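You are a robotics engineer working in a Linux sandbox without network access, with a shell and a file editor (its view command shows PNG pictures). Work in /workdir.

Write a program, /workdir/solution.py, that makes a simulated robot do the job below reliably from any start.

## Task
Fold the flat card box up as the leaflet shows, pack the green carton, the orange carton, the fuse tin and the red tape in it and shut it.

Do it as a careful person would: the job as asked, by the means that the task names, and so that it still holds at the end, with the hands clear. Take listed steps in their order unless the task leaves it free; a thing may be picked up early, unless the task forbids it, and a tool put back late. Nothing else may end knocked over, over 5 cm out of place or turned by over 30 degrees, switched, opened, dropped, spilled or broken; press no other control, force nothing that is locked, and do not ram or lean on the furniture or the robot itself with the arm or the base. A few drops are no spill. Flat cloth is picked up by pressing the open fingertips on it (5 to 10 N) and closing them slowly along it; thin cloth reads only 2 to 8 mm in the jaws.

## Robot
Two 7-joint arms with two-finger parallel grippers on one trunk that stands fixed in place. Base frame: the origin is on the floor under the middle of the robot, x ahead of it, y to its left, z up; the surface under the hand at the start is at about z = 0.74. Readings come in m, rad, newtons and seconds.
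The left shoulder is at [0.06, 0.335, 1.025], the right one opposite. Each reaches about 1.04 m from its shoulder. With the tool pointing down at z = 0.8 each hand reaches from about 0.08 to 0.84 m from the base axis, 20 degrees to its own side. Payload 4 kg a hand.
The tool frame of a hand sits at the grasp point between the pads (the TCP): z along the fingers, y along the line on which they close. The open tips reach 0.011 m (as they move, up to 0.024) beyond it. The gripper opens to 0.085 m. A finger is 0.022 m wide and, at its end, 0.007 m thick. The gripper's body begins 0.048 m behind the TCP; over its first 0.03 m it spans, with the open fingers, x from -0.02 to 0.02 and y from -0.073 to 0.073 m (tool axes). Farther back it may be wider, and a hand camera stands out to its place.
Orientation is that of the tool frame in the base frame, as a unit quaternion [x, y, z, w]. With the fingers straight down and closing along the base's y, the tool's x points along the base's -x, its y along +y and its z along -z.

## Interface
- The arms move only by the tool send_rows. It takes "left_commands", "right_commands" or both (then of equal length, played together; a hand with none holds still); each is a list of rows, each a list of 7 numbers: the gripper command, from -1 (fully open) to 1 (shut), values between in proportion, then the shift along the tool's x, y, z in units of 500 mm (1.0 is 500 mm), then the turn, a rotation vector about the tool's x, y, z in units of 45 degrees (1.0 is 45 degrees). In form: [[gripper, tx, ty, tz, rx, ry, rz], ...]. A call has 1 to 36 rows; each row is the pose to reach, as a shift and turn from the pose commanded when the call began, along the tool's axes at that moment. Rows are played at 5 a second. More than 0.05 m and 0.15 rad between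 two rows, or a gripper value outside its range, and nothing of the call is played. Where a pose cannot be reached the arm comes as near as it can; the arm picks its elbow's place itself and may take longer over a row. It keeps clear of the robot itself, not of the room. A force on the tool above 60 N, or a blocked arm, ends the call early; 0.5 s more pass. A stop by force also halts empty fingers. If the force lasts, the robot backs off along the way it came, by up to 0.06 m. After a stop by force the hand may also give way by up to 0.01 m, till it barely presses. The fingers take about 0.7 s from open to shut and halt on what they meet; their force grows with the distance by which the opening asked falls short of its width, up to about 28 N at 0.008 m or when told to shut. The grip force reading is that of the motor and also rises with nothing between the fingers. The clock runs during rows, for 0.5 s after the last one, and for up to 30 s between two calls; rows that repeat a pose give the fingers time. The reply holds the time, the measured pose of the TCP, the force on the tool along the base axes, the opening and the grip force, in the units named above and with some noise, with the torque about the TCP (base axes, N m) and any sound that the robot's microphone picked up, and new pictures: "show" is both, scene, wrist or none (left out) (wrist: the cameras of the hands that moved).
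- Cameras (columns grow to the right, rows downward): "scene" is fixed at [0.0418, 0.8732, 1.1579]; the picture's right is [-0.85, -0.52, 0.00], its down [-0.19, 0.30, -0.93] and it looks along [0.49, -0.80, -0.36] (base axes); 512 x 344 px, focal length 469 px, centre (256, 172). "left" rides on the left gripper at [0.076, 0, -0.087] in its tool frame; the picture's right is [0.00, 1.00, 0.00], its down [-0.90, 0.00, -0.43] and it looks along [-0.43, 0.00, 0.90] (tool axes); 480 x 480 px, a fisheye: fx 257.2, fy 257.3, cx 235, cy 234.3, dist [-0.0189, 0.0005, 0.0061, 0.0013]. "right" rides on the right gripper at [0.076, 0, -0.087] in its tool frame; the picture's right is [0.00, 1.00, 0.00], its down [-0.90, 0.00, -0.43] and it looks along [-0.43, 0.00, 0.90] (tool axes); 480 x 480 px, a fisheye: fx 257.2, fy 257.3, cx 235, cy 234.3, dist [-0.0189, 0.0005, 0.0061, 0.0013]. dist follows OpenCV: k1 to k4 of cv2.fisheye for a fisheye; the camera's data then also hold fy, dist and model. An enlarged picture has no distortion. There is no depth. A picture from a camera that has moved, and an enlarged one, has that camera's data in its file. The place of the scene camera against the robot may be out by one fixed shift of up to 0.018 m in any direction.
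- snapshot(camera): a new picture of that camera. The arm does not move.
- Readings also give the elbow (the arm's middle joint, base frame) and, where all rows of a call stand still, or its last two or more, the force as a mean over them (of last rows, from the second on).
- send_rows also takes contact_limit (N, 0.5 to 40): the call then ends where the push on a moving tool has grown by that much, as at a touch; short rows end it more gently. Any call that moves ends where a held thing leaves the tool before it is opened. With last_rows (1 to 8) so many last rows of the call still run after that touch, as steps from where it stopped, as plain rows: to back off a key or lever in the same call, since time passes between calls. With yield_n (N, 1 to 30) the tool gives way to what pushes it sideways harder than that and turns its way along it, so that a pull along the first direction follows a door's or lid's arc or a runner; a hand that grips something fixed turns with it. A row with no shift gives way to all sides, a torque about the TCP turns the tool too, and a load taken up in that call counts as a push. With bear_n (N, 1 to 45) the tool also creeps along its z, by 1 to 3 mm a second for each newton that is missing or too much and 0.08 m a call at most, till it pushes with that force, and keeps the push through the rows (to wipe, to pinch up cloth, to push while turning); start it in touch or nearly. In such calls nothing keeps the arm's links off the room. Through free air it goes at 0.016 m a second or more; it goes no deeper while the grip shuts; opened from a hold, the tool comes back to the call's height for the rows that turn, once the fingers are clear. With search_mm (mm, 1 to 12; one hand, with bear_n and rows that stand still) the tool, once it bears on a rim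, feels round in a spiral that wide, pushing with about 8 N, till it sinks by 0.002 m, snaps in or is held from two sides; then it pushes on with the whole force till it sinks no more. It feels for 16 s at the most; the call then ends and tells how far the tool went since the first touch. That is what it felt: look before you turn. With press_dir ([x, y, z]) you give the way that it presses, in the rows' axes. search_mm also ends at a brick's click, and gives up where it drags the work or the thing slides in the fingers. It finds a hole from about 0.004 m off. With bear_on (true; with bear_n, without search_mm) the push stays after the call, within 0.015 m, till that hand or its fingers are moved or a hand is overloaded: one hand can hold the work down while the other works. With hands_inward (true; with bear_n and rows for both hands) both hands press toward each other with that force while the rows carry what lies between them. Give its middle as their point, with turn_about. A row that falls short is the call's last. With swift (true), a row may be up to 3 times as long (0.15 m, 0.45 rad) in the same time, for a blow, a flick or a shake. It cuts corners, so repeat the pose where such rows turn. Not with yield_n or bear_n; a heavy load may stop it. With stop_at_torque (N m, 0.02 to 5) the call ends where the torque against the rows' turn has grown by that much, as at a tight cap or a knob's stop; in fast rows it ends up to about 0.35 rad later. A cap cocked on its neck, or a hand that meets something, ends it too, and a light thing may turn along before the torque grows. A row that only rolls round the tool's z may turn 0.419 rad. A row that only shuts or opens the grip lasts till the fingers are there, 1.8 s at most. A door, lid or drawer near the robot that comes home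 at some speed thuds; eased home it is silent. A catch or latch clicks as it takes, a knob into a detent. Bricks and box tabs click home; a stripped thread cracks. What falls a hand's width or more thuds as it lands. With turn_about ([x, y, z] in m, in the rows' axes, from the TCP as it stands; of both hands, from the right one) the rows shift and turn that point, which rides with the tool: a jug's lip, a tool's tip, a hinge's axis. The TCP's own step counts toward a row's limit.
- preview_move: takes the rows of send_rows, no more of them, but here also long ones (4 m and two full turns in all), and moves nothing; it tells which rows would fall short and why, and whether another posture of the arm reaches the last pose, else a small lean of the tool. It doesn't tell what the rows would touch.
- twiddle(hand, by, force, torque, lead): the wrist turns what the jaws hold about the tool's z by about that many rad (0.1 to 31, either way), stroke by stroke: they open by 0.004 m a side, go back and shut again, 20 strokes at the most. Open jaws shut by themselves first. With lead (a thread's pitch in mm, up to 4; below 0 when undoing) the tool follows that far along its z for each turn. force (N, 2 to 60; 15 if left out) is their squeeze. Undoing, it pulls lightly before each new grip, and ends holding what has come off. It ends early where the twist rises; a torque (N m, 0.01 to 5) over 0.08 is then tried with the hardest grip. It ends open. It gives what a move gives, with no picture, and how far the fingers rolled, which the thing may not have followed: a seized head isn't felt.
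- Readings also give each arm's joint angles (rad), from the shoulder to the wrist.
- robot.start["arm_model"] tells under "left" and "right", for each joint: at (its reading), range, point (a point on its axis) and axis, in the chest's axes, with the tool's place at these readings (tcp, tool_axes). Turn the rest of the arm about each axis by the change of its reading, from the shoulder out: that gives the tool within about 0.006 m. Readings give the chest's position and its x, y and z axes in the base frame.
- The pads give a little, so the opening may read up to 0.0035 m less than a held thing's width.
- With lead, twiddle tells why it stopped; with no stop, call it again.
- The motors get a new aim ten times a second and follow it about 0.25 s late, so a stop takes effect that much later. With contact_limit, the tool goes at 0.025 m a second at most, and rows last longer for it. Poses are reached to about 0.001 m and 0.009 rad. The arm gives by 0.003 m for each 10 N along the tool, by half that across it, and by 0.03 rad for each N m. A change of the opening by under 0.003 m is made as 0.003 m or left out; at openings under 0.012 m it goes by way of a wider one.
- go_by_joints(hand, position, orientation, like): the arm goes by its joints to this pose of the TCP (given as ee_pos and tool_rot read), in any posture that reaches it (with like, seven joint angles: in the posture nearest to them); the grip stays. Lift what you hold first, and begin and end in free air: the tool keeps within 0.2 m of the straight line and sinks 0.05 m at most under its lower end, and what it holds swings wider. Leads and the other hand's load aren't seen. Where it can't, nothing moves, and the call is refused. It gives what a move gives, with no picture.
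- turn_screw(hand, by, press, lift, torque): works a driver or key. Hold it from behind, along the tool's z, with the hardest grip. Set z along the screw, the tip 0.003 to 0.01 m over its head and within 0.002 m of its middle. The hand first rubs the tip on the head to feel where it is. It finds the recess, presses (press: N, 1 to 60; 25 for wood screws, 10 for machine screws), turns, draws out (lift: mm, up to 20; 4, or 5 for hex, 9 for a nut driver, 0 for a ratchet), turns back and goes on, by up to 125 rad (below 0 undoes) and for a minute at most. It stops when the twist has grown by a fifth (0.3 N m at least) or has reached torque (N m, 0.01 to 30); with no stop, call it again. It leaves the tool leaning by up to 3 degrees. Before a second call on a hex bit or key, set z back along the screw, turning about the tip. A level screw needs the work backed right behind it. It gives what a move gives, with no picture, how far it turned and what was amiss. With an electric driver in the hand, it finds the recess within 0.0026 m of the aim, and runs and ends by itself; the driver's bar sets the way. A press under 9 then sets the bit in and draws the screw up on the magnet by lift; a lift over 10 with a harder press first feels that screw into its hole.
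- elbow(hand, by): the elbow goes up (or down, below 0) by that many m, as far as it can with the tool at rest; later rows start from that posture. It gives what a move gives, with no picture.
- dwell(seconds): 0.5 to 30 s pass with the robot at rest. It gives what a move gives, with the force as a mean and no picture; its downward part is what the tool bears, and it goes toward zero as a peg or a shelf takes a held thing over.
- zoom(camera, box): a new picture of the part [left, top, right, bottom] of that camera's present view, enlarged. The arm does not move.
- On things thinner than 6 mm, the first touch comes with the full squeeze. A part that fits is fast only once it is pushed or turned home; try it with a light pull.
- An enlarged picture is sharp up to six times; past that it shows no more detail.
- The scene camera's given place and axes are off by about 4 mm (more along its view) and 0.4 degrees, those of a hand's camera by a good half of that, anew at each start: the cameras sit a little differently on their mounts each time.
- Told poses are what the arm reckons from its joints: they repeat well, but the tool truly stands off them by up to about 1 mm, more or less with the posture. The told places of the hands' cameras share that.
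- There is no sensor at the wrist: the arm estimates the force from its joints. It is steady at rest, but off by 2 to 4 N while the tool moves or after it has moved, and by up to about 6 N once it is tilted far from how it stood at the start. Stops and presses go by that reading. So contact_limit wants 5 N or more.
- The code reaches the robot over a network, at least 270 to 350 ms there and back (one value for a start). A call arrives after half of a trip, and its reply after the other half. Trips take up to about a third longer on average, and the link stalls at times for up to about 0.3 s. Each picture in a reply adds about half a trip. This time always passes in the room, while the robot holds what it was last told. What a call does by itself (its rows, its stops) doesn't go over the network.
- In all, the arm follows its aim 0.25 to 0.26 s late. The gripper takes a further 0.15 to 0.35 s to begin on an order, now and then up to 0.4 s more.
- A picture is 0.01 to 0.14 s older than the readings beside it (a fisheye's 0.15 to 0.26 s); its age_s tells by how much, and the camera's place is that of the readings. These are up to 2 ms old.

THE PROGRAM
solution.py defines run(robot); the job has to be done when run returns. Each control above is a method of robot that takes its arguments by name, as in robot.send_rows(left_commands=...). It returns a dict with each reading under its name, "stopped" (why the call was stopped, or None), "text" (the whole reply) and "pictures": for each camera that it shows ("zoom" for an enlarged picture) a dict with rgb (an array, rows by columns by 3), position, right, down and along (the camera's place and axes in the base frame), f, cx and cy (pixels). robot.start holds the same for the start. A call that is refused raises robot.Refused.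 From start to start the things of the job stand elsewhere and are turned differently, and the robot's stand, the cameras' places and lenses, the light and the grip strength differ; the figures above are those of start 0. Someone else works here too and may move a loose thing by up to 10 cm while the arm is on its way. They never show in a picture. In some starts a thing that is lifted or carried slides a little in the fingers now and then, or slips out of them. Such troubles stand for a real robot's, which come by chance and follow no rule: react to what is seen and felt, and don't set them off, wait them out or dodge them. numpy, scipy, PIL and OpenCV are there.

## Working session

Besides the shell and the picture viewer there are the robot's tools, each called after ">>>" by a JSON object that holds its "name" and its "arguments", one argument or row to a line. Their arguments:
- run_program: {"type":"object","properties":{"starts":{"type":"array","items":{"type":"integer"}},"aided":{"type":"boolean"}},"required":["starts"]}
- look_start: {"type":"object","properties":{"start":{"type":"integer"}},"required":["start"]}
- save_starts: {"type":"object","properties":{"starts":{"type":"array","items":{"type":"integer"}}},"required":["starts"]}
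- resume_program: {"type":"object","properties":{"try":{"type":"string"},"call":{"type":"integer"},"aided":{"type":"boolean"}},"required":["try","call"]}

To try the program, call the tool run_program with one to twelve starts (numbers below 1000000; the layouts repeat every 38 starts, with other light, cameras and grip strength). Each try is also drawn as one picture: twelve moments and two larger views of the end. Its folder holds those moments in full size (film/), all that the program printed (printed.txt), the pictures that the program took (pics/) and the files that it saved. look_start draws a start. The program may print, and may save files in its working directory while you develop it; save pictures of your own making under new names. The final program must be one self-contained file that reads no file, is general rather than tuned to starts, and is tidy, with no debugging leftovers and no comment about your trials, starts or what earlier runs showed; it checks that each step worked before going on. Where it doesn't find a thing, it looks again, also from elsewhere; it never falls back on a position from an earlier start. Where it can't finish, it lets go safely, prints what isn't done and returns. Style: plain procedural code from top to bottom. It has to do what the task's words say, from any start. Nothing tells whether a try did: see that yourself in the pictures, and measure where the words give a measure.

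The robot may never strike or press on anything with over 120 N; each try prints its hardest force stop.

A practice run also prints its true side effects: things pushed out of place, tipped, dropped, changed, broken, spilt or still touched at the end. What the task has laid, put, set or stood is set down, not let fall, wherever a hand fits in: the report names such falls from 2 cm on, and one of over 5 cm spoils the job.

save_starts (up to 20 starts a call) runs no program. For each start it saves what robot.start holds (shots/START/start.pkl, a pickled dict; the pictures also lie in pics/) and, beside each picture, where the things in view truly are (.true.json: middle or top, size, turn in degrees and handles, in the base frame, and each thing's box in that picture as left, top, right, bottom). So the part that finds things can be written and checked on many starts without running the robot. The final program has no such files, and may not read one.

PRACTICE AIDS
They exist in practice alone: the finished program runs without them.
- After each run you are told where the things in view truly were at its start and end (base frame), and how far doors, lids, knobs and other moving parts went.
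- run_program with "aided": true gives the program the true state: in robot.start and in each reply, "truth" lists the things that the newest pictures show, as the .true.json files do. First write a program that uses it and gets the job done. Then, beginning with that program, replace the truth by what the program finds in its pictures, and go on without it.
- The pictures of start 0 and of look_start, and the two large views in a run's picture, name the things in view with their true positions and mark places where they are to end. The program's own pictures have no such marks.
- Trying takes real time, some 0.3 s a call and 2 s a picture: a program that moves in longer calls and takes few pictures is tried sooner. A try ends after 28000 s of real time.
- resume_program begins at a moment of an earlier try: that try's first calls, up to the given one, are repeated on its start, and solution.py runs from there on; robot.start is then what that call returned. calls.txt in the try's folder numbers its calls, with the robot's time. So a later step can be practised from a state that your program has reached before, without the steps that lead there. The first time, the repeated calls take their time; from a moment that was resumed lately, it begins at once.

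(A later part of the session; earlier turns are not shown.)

```bash
cd /workdir && ls && wc -l src/*.py && cat mk.sh && cat src/a_head.py src/b_vision.py
```

```text
__pycache__
crop.py
dev.py
dev_truth.py
last.sh
lg.sh
lib0.py
lib1.py
m.png
mk.sh
mont.py
o17.png
o22.png
ops1.py
ops2.py
p_exp.py
p_shut.py
pics
prog.py
rs.sh
runs
shots
sol_040.py
solution.py
src
src_040
src_bak1
start0
t1.py
t10.py
t11.py
t12.py
t2.py
t3.py
t4.py
t5.py
t6.py
t7.py
t8.py
t9.py
tab.py
vt.py
x1.py
x_res.py
  128 src/a_head.py
  305 src/b_vision.py
  270 src/d_motion.py
  349 src/e_fold.py
  171 src/f_pack.py
   73 src/g_run.py
 1296 total
#!/bin/bash
cd /workdir; cat src/*.py "$@" > solution.py; python3 -m py_compile solution.py && wc -l solution.py
"""Folds a flat card box, packs four goods in it and shuts it.

Box frame: origin on the table under the middle of the box's floor, X across the box,
Y from the front wall toward the lid, Z up. Lengths are in metres, angles in degrees.
"""
import re
from types import SimpleNamespace

import cv2
import numpy as np
from scipy.ndimage import gaussian_filter1d, map_coordinates
from scipy.spatial.transform import Rotation

HANDS = ('left', 'right')
OWN_SIDE = {'left': np.array([0., 1., 0.]), 'right': np.array([0., -1., 0.])}
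UP = np.array([0., 0., 1.])
SHOULDER = {hand: np.array([0.06, 0., 1.025]) + 0.335 * side for hand, side in OWN_SIDE.items()}
WRIST = 0.334           # from the shut fingertips to the middle of the wrist
REACH = 0.7             # from the shoulder to the middle of the wrist, at the most
STROKE = 0.085          # widest opening of the jaws
WORK_X = 0.52           # how far ahead of the robot the box is folded
TABLE = 0.74
CARD = 0.0027           # thickness of the card
SQUEEZE = 0.0035        # by how much the opening asked falls short of the width of the goods


def strip(near, far, half_near, half_far):
    return [(-half_near, near), (half_near, near), (half_far, far), (-half_far, far)]


# Panel: (panel it hangs on, way it points when flat, place of its crease along that way,
# outline in the flat blank, beginning with the crease).
PANELS = {
    'floor': (None, (0, 1), 0., strip(-0.0815, 0.0815, 0.0965, 0.0965)),
    'front wall': ('floor', (0, -1), 0.0815, strip(-0.0815, -0.1266, 0.0995, 0.0995)),
    'wall top': ('front wall', (0, -1), 0.1266, strip(-0.1266, -0.1335, 0.0955, 0.0955)),
    'inner wall': ('wall top', (0, -1), 0.1335, strip(-0.1335, -0.1768, 0.0932, 0.0908)),
    'back wall': ('floor', (0, 1), 0.0815, strip(0.0815, 0.1263, 0.0995, 0.0995)),
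    'lid': ('back wall', (0, 1), 0.1263, strip(0.1263, 0.2796, 0.0925, 0.0925)),
    'lid flap': ('lid', (0, 1), 0.2796, strip(0.2796, 0.3163, 0.087, 0.076)),
}
SIDES = {'left': -1, 'right': 1}
ENDS = {'front': -1, 'back': 1}
for side, sign in SIDES.items():
    for name, parent, way, crease, outline in (
            ('side', 'floor', (sign, 0), 0.0965,
             [(0.0965, -0.0785), (0.0965, 0.0785), (0.1413, 0.0785), (0.1413, -0.0785)]),
            ('front ear', side + ' side', (0, -1), 0.0785,
             [(0.1002, -0.0785), (0.1397, -0.0785), (0.1397, -0.1165), (0.1292, -0.1367), (0.1002, -0.1367)]),
            ('back ear', side + ' side', (0, 1), 0.0785,
             [(0.1002, 0.0785), (0.1397, 0.0785), (0.1397, 0.1105), (0.1292, 0.131), (0.1002, 0.131)]),
            ('lid wing', 'lid', (sign, 0), 0.0925,
             [(0.0925, 0.133), (0.0925, 0.273), (0.1287, 0.259), (0.1287, 0.174), (0.118, 0.152), (0.106, 0.139)])):
        PANELS[f'{side} {name}'] = (parent, way, crease, [(sign * x, y) for x, y in outline])
FLAT = dict.fromkeys(list(PANELS)[1:], 0)

# For each of the goods: its size, its place in the box, its hue less that of the table's wood,
# and the saturation from which that hue counts.
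GOODS = {
    'green carton': {'size': (0.066, 0.038, 0.028), 'place': (-0.041, 0.032), 'hue': (35, 150), 'vivid': 0.1},
    'orange carton': {'size': (0.06, 0.04, 0.024), 'place': (0.041, 0.032), 'hue': (-18, -4), 'vivid': 0.2},
    'fuse tin': {'size': (0.045, 0.045, 0.02), 'place': (-0.04, -0.029), 'hue': (165, 220), 'vivid': 0.18},
    'red tape': {'size': (0.052, 0.052, 0.019), 'place': (0.038, -0.029), 'hue': (-42, -17), 'vivid': 0.25},
}

S = SimpleNamespace()   # the robot, its last reply, and what is known about the box


class Failed(Exception):
    """A step that could not be done."""


def require(condition, trouble):
    if not condition:
        raise Failed(trouble)


# ---------------------------------------------------------------- geometry

def unit(v):
    return np.asarray(v, float) / np.linalg.norm(v)


def turn(axis, angle):
    return Rotation.from_rotvec(unit(axis) * np.radians(angle)).as_matrix()


def cos(angle):
    return np.cos(np.radians(angle))


def sin(angle):
    return np.sin(np.radians(angle))


def level(angle):
    return np.array([cos(angle), sin(angle), 0.])


def rising(way, angle):
    """The level direction `way`, raised by `angle`."""
    return way * cos(angle) + UP * sin(angle)


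def box_way(x, y, z=0.):
    """A direction of the box frame in the base frame."""
    return turn(UP, S.box['yaw']) @ (x, y, z)


def box_point(x, y, z=0.):
    """A point of the box frame in the base frame."""
    return np.array([S.box['x'], S.box['y'], TABLE]) + box_way(x, y, z)


def panel_frames(box):
    """For each panel, the rotation and shift that take the flat blank to where the panel is."""
    frames = {}
    for name, (parent, (x, y), crease, _) in PANELS.items():
        if parent is None:
            frames[name] = turn(UP, box['yaw']), np.array([box['x'], box['y'], TABLE + CARD / 2])
        elif box[name] == 0:
            frames[name] = frames[parent]
        else:
            rotation, shift = frames[parent]
            fold, hinge = turn((y, -x, 0), box[name]), np.array([x, y, 0]) * crease
            frames[name] = rotation @ fold, shift + rotation @ (hinge - fold @ hinge)
    return frames


# ---------------------------------------------------------------- pictures

def project(view, points):
    """Pixels at which a hand camera shows points of the base frame."""
    p = (points - view.position) @ view.axes
    radius = np.hypot(p[..., 0], p[..., 1]) + 1e-9
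    angle = np.minimum(np.arctan2(radius, p[..., 2]), 1.5)
    bent = angle * np.polyval([*view.dist[::-1], 1], angle ** 2)
    return view.centre + view.focus * p[..., :2] * (bent / radius)[..., None]


def sample(image, pixels):
    return map_coordinates(image, [pixels[..., 1], pixels[..., 0]], order=1)


def mount(view, error):
    """Places a view's camera, given the error of its mount (shift in mm, turn in degrees)."""
    view.position = view.told_position + view.told_axes @ error[:3] / 1000
    view.axes = view.told_axes @ Rotation.from_rotvec(np.radians(error[3:])).as_matrix()


def make_view(hand, picture):
    """A hand camera's picture, with its brightness and paleness and where they can be used."""
    rgb = cv2.GaussianBlur(picture['rgb'].astype(np.float32), (0, 0), 0.7) + 8
    view = SimpleNamespace(
        hand=hand, rgb=rgb, dist=np.array(picture['dist']), told_position=np.array(picture['position']),
        told_axes=np.column_stack([picture['right'], picture['down'], picture['along']]),
        centre=np.array([picture['cx'], picture['cy']]), focus=np.array([picture['f'], picture['fy']]),
        layers=[np.log(rgb[..., 1]), 1.6 * np.log(rgb[..., 2] / rgb[..., 0])])
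    mount(view, S.mount_error[hand])
    dark = (rgb.max(axis=2) < 0.3 * np.percentile(rgb[..., 0], 75)).astype(np.uint8)
    dark = cv2.dilate(cv2.morphologyEx(dark, cv2.MORPH_OPEN, np.ones((7, 7))), np.ones((9, 9)))
    dark[:4] = dark[-4:] = dark[:, :4] = dark[:, -4:] = 1
    view.clear = 1 - dark.astype(np.float32)
    return view


def cut_edges():
    """Cuts the panels' outlines into short pieces: panel, both ends, outward normal, whether on a crease."""
    pieces = []
    for name, (parent, _, _, outline) in PANELS.items():
        corners = np.array([(x, y, 0) for x, y in outline])
        for k, (a, b) in enumerate(zip(corners, np.roll(corners, -1, axis=0))):
            outward = unit(np.cross(b - a, UP))
            outward *= np.sign(outward @ (a - corners.mean(axis=0)))
            ends = np.linspace(a, b, round(np.linalg.norm(b - a) / 0.014) + 1)
            for start, end in zip(ends, ends[1:]):
                beyond = tuple(((start + end) / 2 + outward * 0.0003)[:2] * 1000)
                joined = any(cv2.pointPolygonTest(np.float32(other[3]) * 1000, beyond, False) > 0
                             for other in PANELS.values())
                on_crease = k == 0 and parent is not None
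                if on_crease or not joined:
                    pieces.append((name, (start, end), outward, on_crease))
    panel, ends, outward, on_crease = map(np.array, zip(*pieces))
    return SimpleNamespace(panel=panel, ends=ends, outward=outward, on_crease=on_crease,
                           index=np.array([list(PANELS).index(name) for name in panel]),
                           parent=np.array([list(PANELS).index(PANELS[name][0] or name) for name in panel]))


EDGES = cut_edges()


def edge_lines(box, eye, frames=None):
    """The ends of the edge pieces in the base frame, on the line that an eye sees of each."""
    rotations, shifts = map(np.array, zip(*(frames or panel_frames(box)).values()))
    rotation, parent_normal = rotations[EDGES.index], rotations[EDGES.parent, :, 2]
    ends = np.einsum('nij,nkj->nki', rotation, EDGES.ends) + shifts[EDGES.index, None]
    normal, outward = rotation[:, :, 2], np.einsum('nij,nj->ni', rotation, EDGES.outward)
    sees_face, sees_parent, sees_cut = (np.sum((eye - ends[:, 0]) * way, axis=1, keepdims=True) > 0
                                        for way in (normal, parent_normal, outward))
    at_crease = (normal + parent_normal) * np.where(sees_face & sees_parent, 1, -0.7)
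    at_cut = normal * np.where(sees_cut, 0, 2 * sees_face - 1)
    return ends + np.where(EDGES.on_crease[:, None], at_crease, at_cut)[:, None] * CARD / 2


def visible_edges(box, view):
    """The edge pieces in a picture: their ends in pixels and which of them nothing hides."""
    frames = panel_frames(box)
    ends = edge_lines(box, view.position, frames)
    pixels = project(view, ends)
    folded = np.array([abs(box.get(name, 0)) > 30 for name in PANELS])[EDGES.index]
    seen = (~EDGES.on_crease | folded) & (sample(view.clear, pixels).min(axis=1) > 0.9)
    seen &= np.linalg.norm(pixels[:, 1] - pixels[:, 0], axis=1) > 3
    for name, (rotation, shift) in frames.items():
        eye, points = (view.position - shift) @ rotation, (ends.mean(axis=1) - shift) @ rotation
        behind = seen & (points[:, 2] * np.sign(eye[2]) < -CARD * 0.7)
        if behind.any():
            hit = (eye + (points[behind] - eye) * (eye[2] / (eye[2] - points[behind, 2]))[:, None])[:, :2]
            corners = np.array(PANELS[name][3])
            along, to_hit = np.roll(corners, -1, axis=0) - corners, hit[:, None] - corners
            hand_side = np.sign(along[:, 0] * to_hit[..., 1] - along[:, 1] * to_hit[..., 0])
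            seen[behind] = abs(hand_side.sum(axis=1)) < len(corners)
    return pixels, seen


def contrast(view, ends, offsets):
    """How sharply a picture changes across edge pieces, at offsets (pixels) along their normals."""
    along = ends[:, 1] - ends[:, 0]
    normal = along[:, ::-1] * (1, -1) / np.linalg.norm(along, axis=1)[:, None]
    spots = ends[:, :1] + along[:, None] * np.linspace(0.1, 0.9, 5)[:, None]
    spots = spots[:, :, None] + normal[:, None, None] * np.asarray(offsets)[:, None]
    step = normal[:, None, None]
    change = sum((sample(layer, spots + step) - sample(layer, spots - step)) ** 2 for layer in view.layers)
    return np.sqrt(change).mean(axis=1), normal


def support(box, view):
    """The share of the box's edges that a picture bears out."""
    pixels, seen = visible_edges(box, view)
    found = contrast(view, pixels[seen], [-1, 0, 1])[0].max(axis=1)
    return np.clip((found - 0.08) / 0.17, 0, 1).sum() / max(len(found), 25)


def refine(box, views, angles=(), skipped=(), calibrate=False, reaches=(8, 5, 3, 2)):
    """Fits the box's place, these fold angles and, if asked, the cameras' mounts to the pictures' edges."""
    keys = ['x', 'y', 'yaw', *angles]
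    scale = np.array([0.001, 0.001, 0.2] + [1.] * len(angles))
    hands = HANDS if calibrate else ()
    prior = np.array([0.02] * 3 + [0.25] * len(angles) + [0.4, 0.4, 0.4, 4, 4, 4] * len(hands))

    def apply(values):
        for k, hand in enumerate(hands):
            S.mount_error[hand] = values[len(keys) + 6 * k:][:6]
            for view in views:
                if view.hand == hand:
                    mount(view, S.mount_error[hand])
        return {**box, **{key: box[key] + change for key, change in zip(keys, values[:len(keys)] * scale)}}

    def across(values):
        trial = apply(values)
        frames = panel_frames(trial)
        return np.concatenate([
            np.sum(project(view, edge_lines(trial, view.position, frames)[seen]).mean(axis=1) * normal, axis=1)
            for view, seen, normal in used])

    values = np.concatenate([np.zeros(len(keys)), *(S.mount_error[hand] for hand in hands)])
    for reach in reaches:
        used, shift, weight = [], [], []
        offsets = np.arange(-reach - 1, reach + 1.1, 0.25)
        for view in views:
            pixels, seen = visible_edges(apply(values), view)
            seen &= ~np.isin(EDGES.panel, skipped)
            found, normal = contrast(view, pixels[seen], offsets)
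            found = gaussian_filter1d(found, 4, axis=1)
            best = np.argmax(found * np.exp(-0.3 * (offsets / reach) ** 2), axis=1)
            used.append((view, seen, normal))
            shift.append(offsets[best])
            weight.append(np.clip((found.max(axis=1) - 0.07) / 0.15, 0, 1) * (abs(offsets[best]) <= reach))
        shift, weight, base = np.concatenate(shift), np.concatenate(weight), across(values)
        slope = np.column_stack([(across(values + 0.1 * e) - base) / 0.1 for e in np.eye(len(values))])
        change = np.zeros(len(values))
        for spread in np.geomspace(reach, 0.8, 6):
            trust = weight / (1 + ((shift - slope @ change) / spread) ** 2) ** 2
            change = np.linalg.solve(slope.T * trust @ slope + np.diag(prior ** 2),
                                     slope.T * trust @ shift - prior ** 2 * values)
        values = values + change
    return apply(values)


def plan_view(image, view, xs, ys, z):
    """A picture redrawn from straight above on the plane at height z; rows go along x, columns along y."""
    points = np.stack(np.meshgrid(xs, ys, [z], indexing='ij'), axis=-1)[:, :, 0]
    return cv2.remap(image, project(view, points).astype(np.float32), None, cv2.INTER_LINEAR)


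def search(box, views, span):
    """The box's best place within `span` of where it was taken to be, turned any way."""
    cell, margin, slack = 0.004, 88, int(span / 0.004)
    grid = np.arange(-margin - slack, margin + slack + 1) * cell
    middle = np.array([box['x'], box['y'], TABLE])
    ends = (edge_lines(box, middle + UP) - middle) @ turn(UP, box['yaw'])
    spots, along = ends.mean(axis=1), ends[:, 1] - ends[:, 0]
    storey = np.round((spots[:, 2] - CARD) / 0.011)
    useful = ~EDGES.on_crease & (storey < 6) & (abs(along[:, 2]) < 0.005)
    maps = {}
    for height in np.unique(storey[useful]):
        total, count = 0, 0.3
        for view in views:
            plans = [plan_view(cv2.GaussianBlur(image, (0, 0), 1.2), view, middle[0] + grid, middle[1] + grid,
                               TABLE + CARD + height * 0.011) for image in (*view.layers, view.clear)]
            clear = cv2.erode(plans.pop(), np.ones((3, 3))) > 0.99
            slopes = [np.gradient(plan) for plan in plans]
            change = [np.hypot(*(dy * cos(a) - dx * sin(a) for dx, dy in slopes)) for a in range(0, 180, 15)]
            total, count = total + np.clip(np.array(change) / 0.15, 0, 1) * clear, count + clear
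        maps[height] = [cv2.GaussianBlur(m, (0, 0), 1) - cv2.GaussianBlur(m, (0, 0), 5) for m in total / count]
    best, size = (-np.inf,), 2 * slack + 1
    for yaw in range(-180, 180, 2):
        cells = np.round(spots @ turn(UP, yaw).T / cell).astype(int) + margin
        slant = np.round((np.degrees(np.arctan2(along[:, 1], along[:, 0])) + yaw) / 15).astype(int) % 12
        score = sum(maps[z][k][i:i + size, j:j + size]
                    for z, k, (i, j, _) in zip(storey[useful], slant[useful], cells[useful]))
        best = max(best, (score.max(), yaw, *np.unravel_index(score.argmax(), score.shape)))
    return {**box, 'x': box['x'] + (best[2] - slack) * cell, 'y': box['y'] + (best[3] - slack) * cell,
            'yaw': best[1]}


def merit(box, view):
    """How well a picture bears out a state of the box; edges that would lie on one another count once."""
    pixels, seen = visible_edges(box, view)
    pixels = pixels[seen]
    marks = np.clip((contrast(view, pixels, [-1, 0, 1])[0].max(axis=1) - 0.06) / 0.14, 0, 1)
    start, along = pixels[:, 0], pixels[:, 1] - pixels[:, 0]
    apart = pixels.mean(axis=1)[:, None] - start
    share = np.clip(np.sum(apart * along, axis=2) / np.sum(along ** 2, axis=1), 0, 1)
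    crowd = np.sum(np.linalg.norm(apart - share[..., None] * along, axis=2) < 2.5, axis=1)
    return np.sum((marks - 0.4) / np.maximum(crowd, 1) * np.minimum(np.linalg.norm(along, axis=1) / 12, 1))


def states(name):
    """The fold angles that a panel, and those that move with it, may have."""
    if name.endswith('side'):
        ears = [name.replace('side', end + ' ear') for end in ENDS]
        return [{name: a, **dict.fromkeys(ears, e)} for a in range(0, 103, 3) for e in ((0, -20, -40) if a > 83 else (0,))]
    if name == 'front wall':
        rolled = [(0, 0, 0), (2, 12, 2), (2, 25, 2), (3, 35, 3), (4, 45, 3), (5, 54, 4), (6, 63, 4), (20, 63, 4),
                  (35, 63, 4), (45, 64, 4), (52, 66, 34), (60, 66, 50), (90, 94, 86)]
        return [dict(zip(('front wall', 'wall top', 'inner wall'), angles)) for angles in rolled]
    if name == 'back wall':
        return ([{name: a, 'lid': 0} for a in range(0, 50, 2)]
                + [{name: a, 'lid': b, 'lid flap': 90 if a + b > 165 else 52}
                   for a in (46, 54, 62, 70, 78, 84, 88) for b in range(5, 96, 3)])
    return [{name: a} for a in range(-60 if 'ear' in name else 0, 112, 2)]


def fit_box(box, view, panels):
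    """The box as a picture shows it, near where it was taken to be; these panels may be folded any way."""
    loose = [name for panel in panels for name in states(panel)[-1]]
    kept = {name: box[name] for name in FLAT if name not in loose}
    box = refine(box, [view], [name for name in kept if abs(kept[name]) > 10], skipped=loose)
    for _ in range(2):
        box = {**box, **kept}
        for name in panels:
            box = max(({**box, **state} for state in states(name)), key=lambda trial: merit(trial, view))
        box = refine(box, [view], [name for name in FLAT if abs(box[name]) > 10], reaches=(3, 2))
    return {**box, **kept}, support(box, view)


def rim(name, yaws):
    """Points round the foot of one of the goods, from its middle, and the outward normal at each, for each yaw."""
    length, width, _ = GOODS[name]['size']
    if 'carton' in name:
        outward = np.repeat(1j ** np.arange(4), 6)
        points = outward * (1 + 1j * np.tile(np.linspace(-0.85, 0.85, 6), 4))
    else:
        points = outward = np.exp(2j * np.pi * np.arange(24) / 24)
    points = (points.real * length + 1j * points.imag * width) / 2
    turned = np.exp(1j * np.radians(yaws))[:, None]
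    return [np.stack([v.real, v.imag, 0 * v.real], axis=-1) for v in (points * turned, outward * turned)]


def tint(view, name):
    """For each pixel: 1 in the colour of this one of the goods, 0 where pale as in a glare, else -1."""
    hue, vivid, light = cv2.split(cv2.cvtColor(np.maximum(view.rgb - 8, 0), cv2.COLOR_RGB2HSV))
    wood = (vivid > 0.35) & (view.clear > 0)
    low, high = GOODS[name]['hue']
    own = ((hue - np.median(hue[wood]) - low) % 360 < high - low) & (vivid > GOODS[name]['vivid'])
    light /= np.median(light[wood])
    return np.float32(np.where(own & (light > 0.25), 1, np.where((vivid < 0.27) & (light > 0.5), 0, -1)))


def likeness(view, image, name, places, gap):
    """How like one of the goods a picture (log colours and tint) is at each place (x, y, z of the foot, yaw)."""
    def look(points):
        return cv2.remap(image, project(view, points).astype(np.float32), None, cv2.INTER_LINEAR,
                         borderMode=cv2.BORDER_REPLICATE)

    def edge(line):
        change = np.linalg.norm((look(line - outward * gap) - look(line + outward * gap))[..., :3], axis=-1)
        return change / (change + 0.3)

    foot, outward = rim(name, places[:, 3])
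    foot, top = foot + places[:, None, :3], UP * GOODS[name]['size'][2]
    outline = foot + top * (np.sum((view.position - foot) * outward, axis=-1, keepdims=True) < 0)
    colour = look(foot + top - outward * 0.005)[..., 3] - np.maximum(look(outline + outward * 2 * gap)[..., 3], 0)
    return np.mean(0.5 * edge(foot + top) + 0.5 * edge(outline) + 0.3 * colour, axis=1)


def spot_good(view, name):
    """Where a picture shows one of the goods best. The best places are scattered anew, ever more finely."""
    height, colour, random = GOODS[name]['size'][2], tint(view, name), np.random.default_rng(0)
    image = np.dstack([np.log(view.rgb), colour])
    xs, ys = (middle + np.arange(-0.3, 0.3, 0.005) for middle in view.position[:2])
    likely = cv2.blur(plan_view(colour + 1, view, xs, ys, TABLE + 0.007 + height), (6, 6))
    i, j = np.nonzero(likely >= min(0.6, likely.max()))
    places = np.column_stack([xs[i], ys[j], np.full(len(i), TABLE + 0.007), random.uniform(0, 180, len(i))])
    for spread in np.geomspace(0.007, 0.0008, 12):
        scores = likeness(view, image, name, places, max(spread, 0.0015))
        kept = places[np.argsort(-scores)[:int(spread * 8000)]]
        places = np.repeat(kept, 600 // len(kept), axis=0)
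        change = random.normal(size=places.shape) * spread * (0.5, 0.5, 1, 700 + 4e5 * spread)
        change[:, 2] = np.clip(places[:, 2] + change[:, 2], TABLE, TABLE + 0.012) - places[:, 2]
        sight = (places[:, :2] - view.position[:2]) / (places[:, 2:3] + height - view.position[2])
        change[:, :2] += sight * change[:, 2:3]
        places = np.vstack([kept, places + change])
    return SimpleNamespace(score=scores.max(), foot=kept[0, :3], yaw=kept[0, 3])


def spot_goods(view):
    """The goods that a picture shows. Where two seem to lie in one place, the better match has it."""
    seen = {}
    for name, good in sorted(((name, spot_good(view, name)) for name in GOODS), key=lambda item: -item[1].score):
        if good.score > 0.5 and all(np.linalg.norm(good.foot - taken.foot) > 0.03 for taken in seen.values()):
            seen[name] = good
    return seen
```

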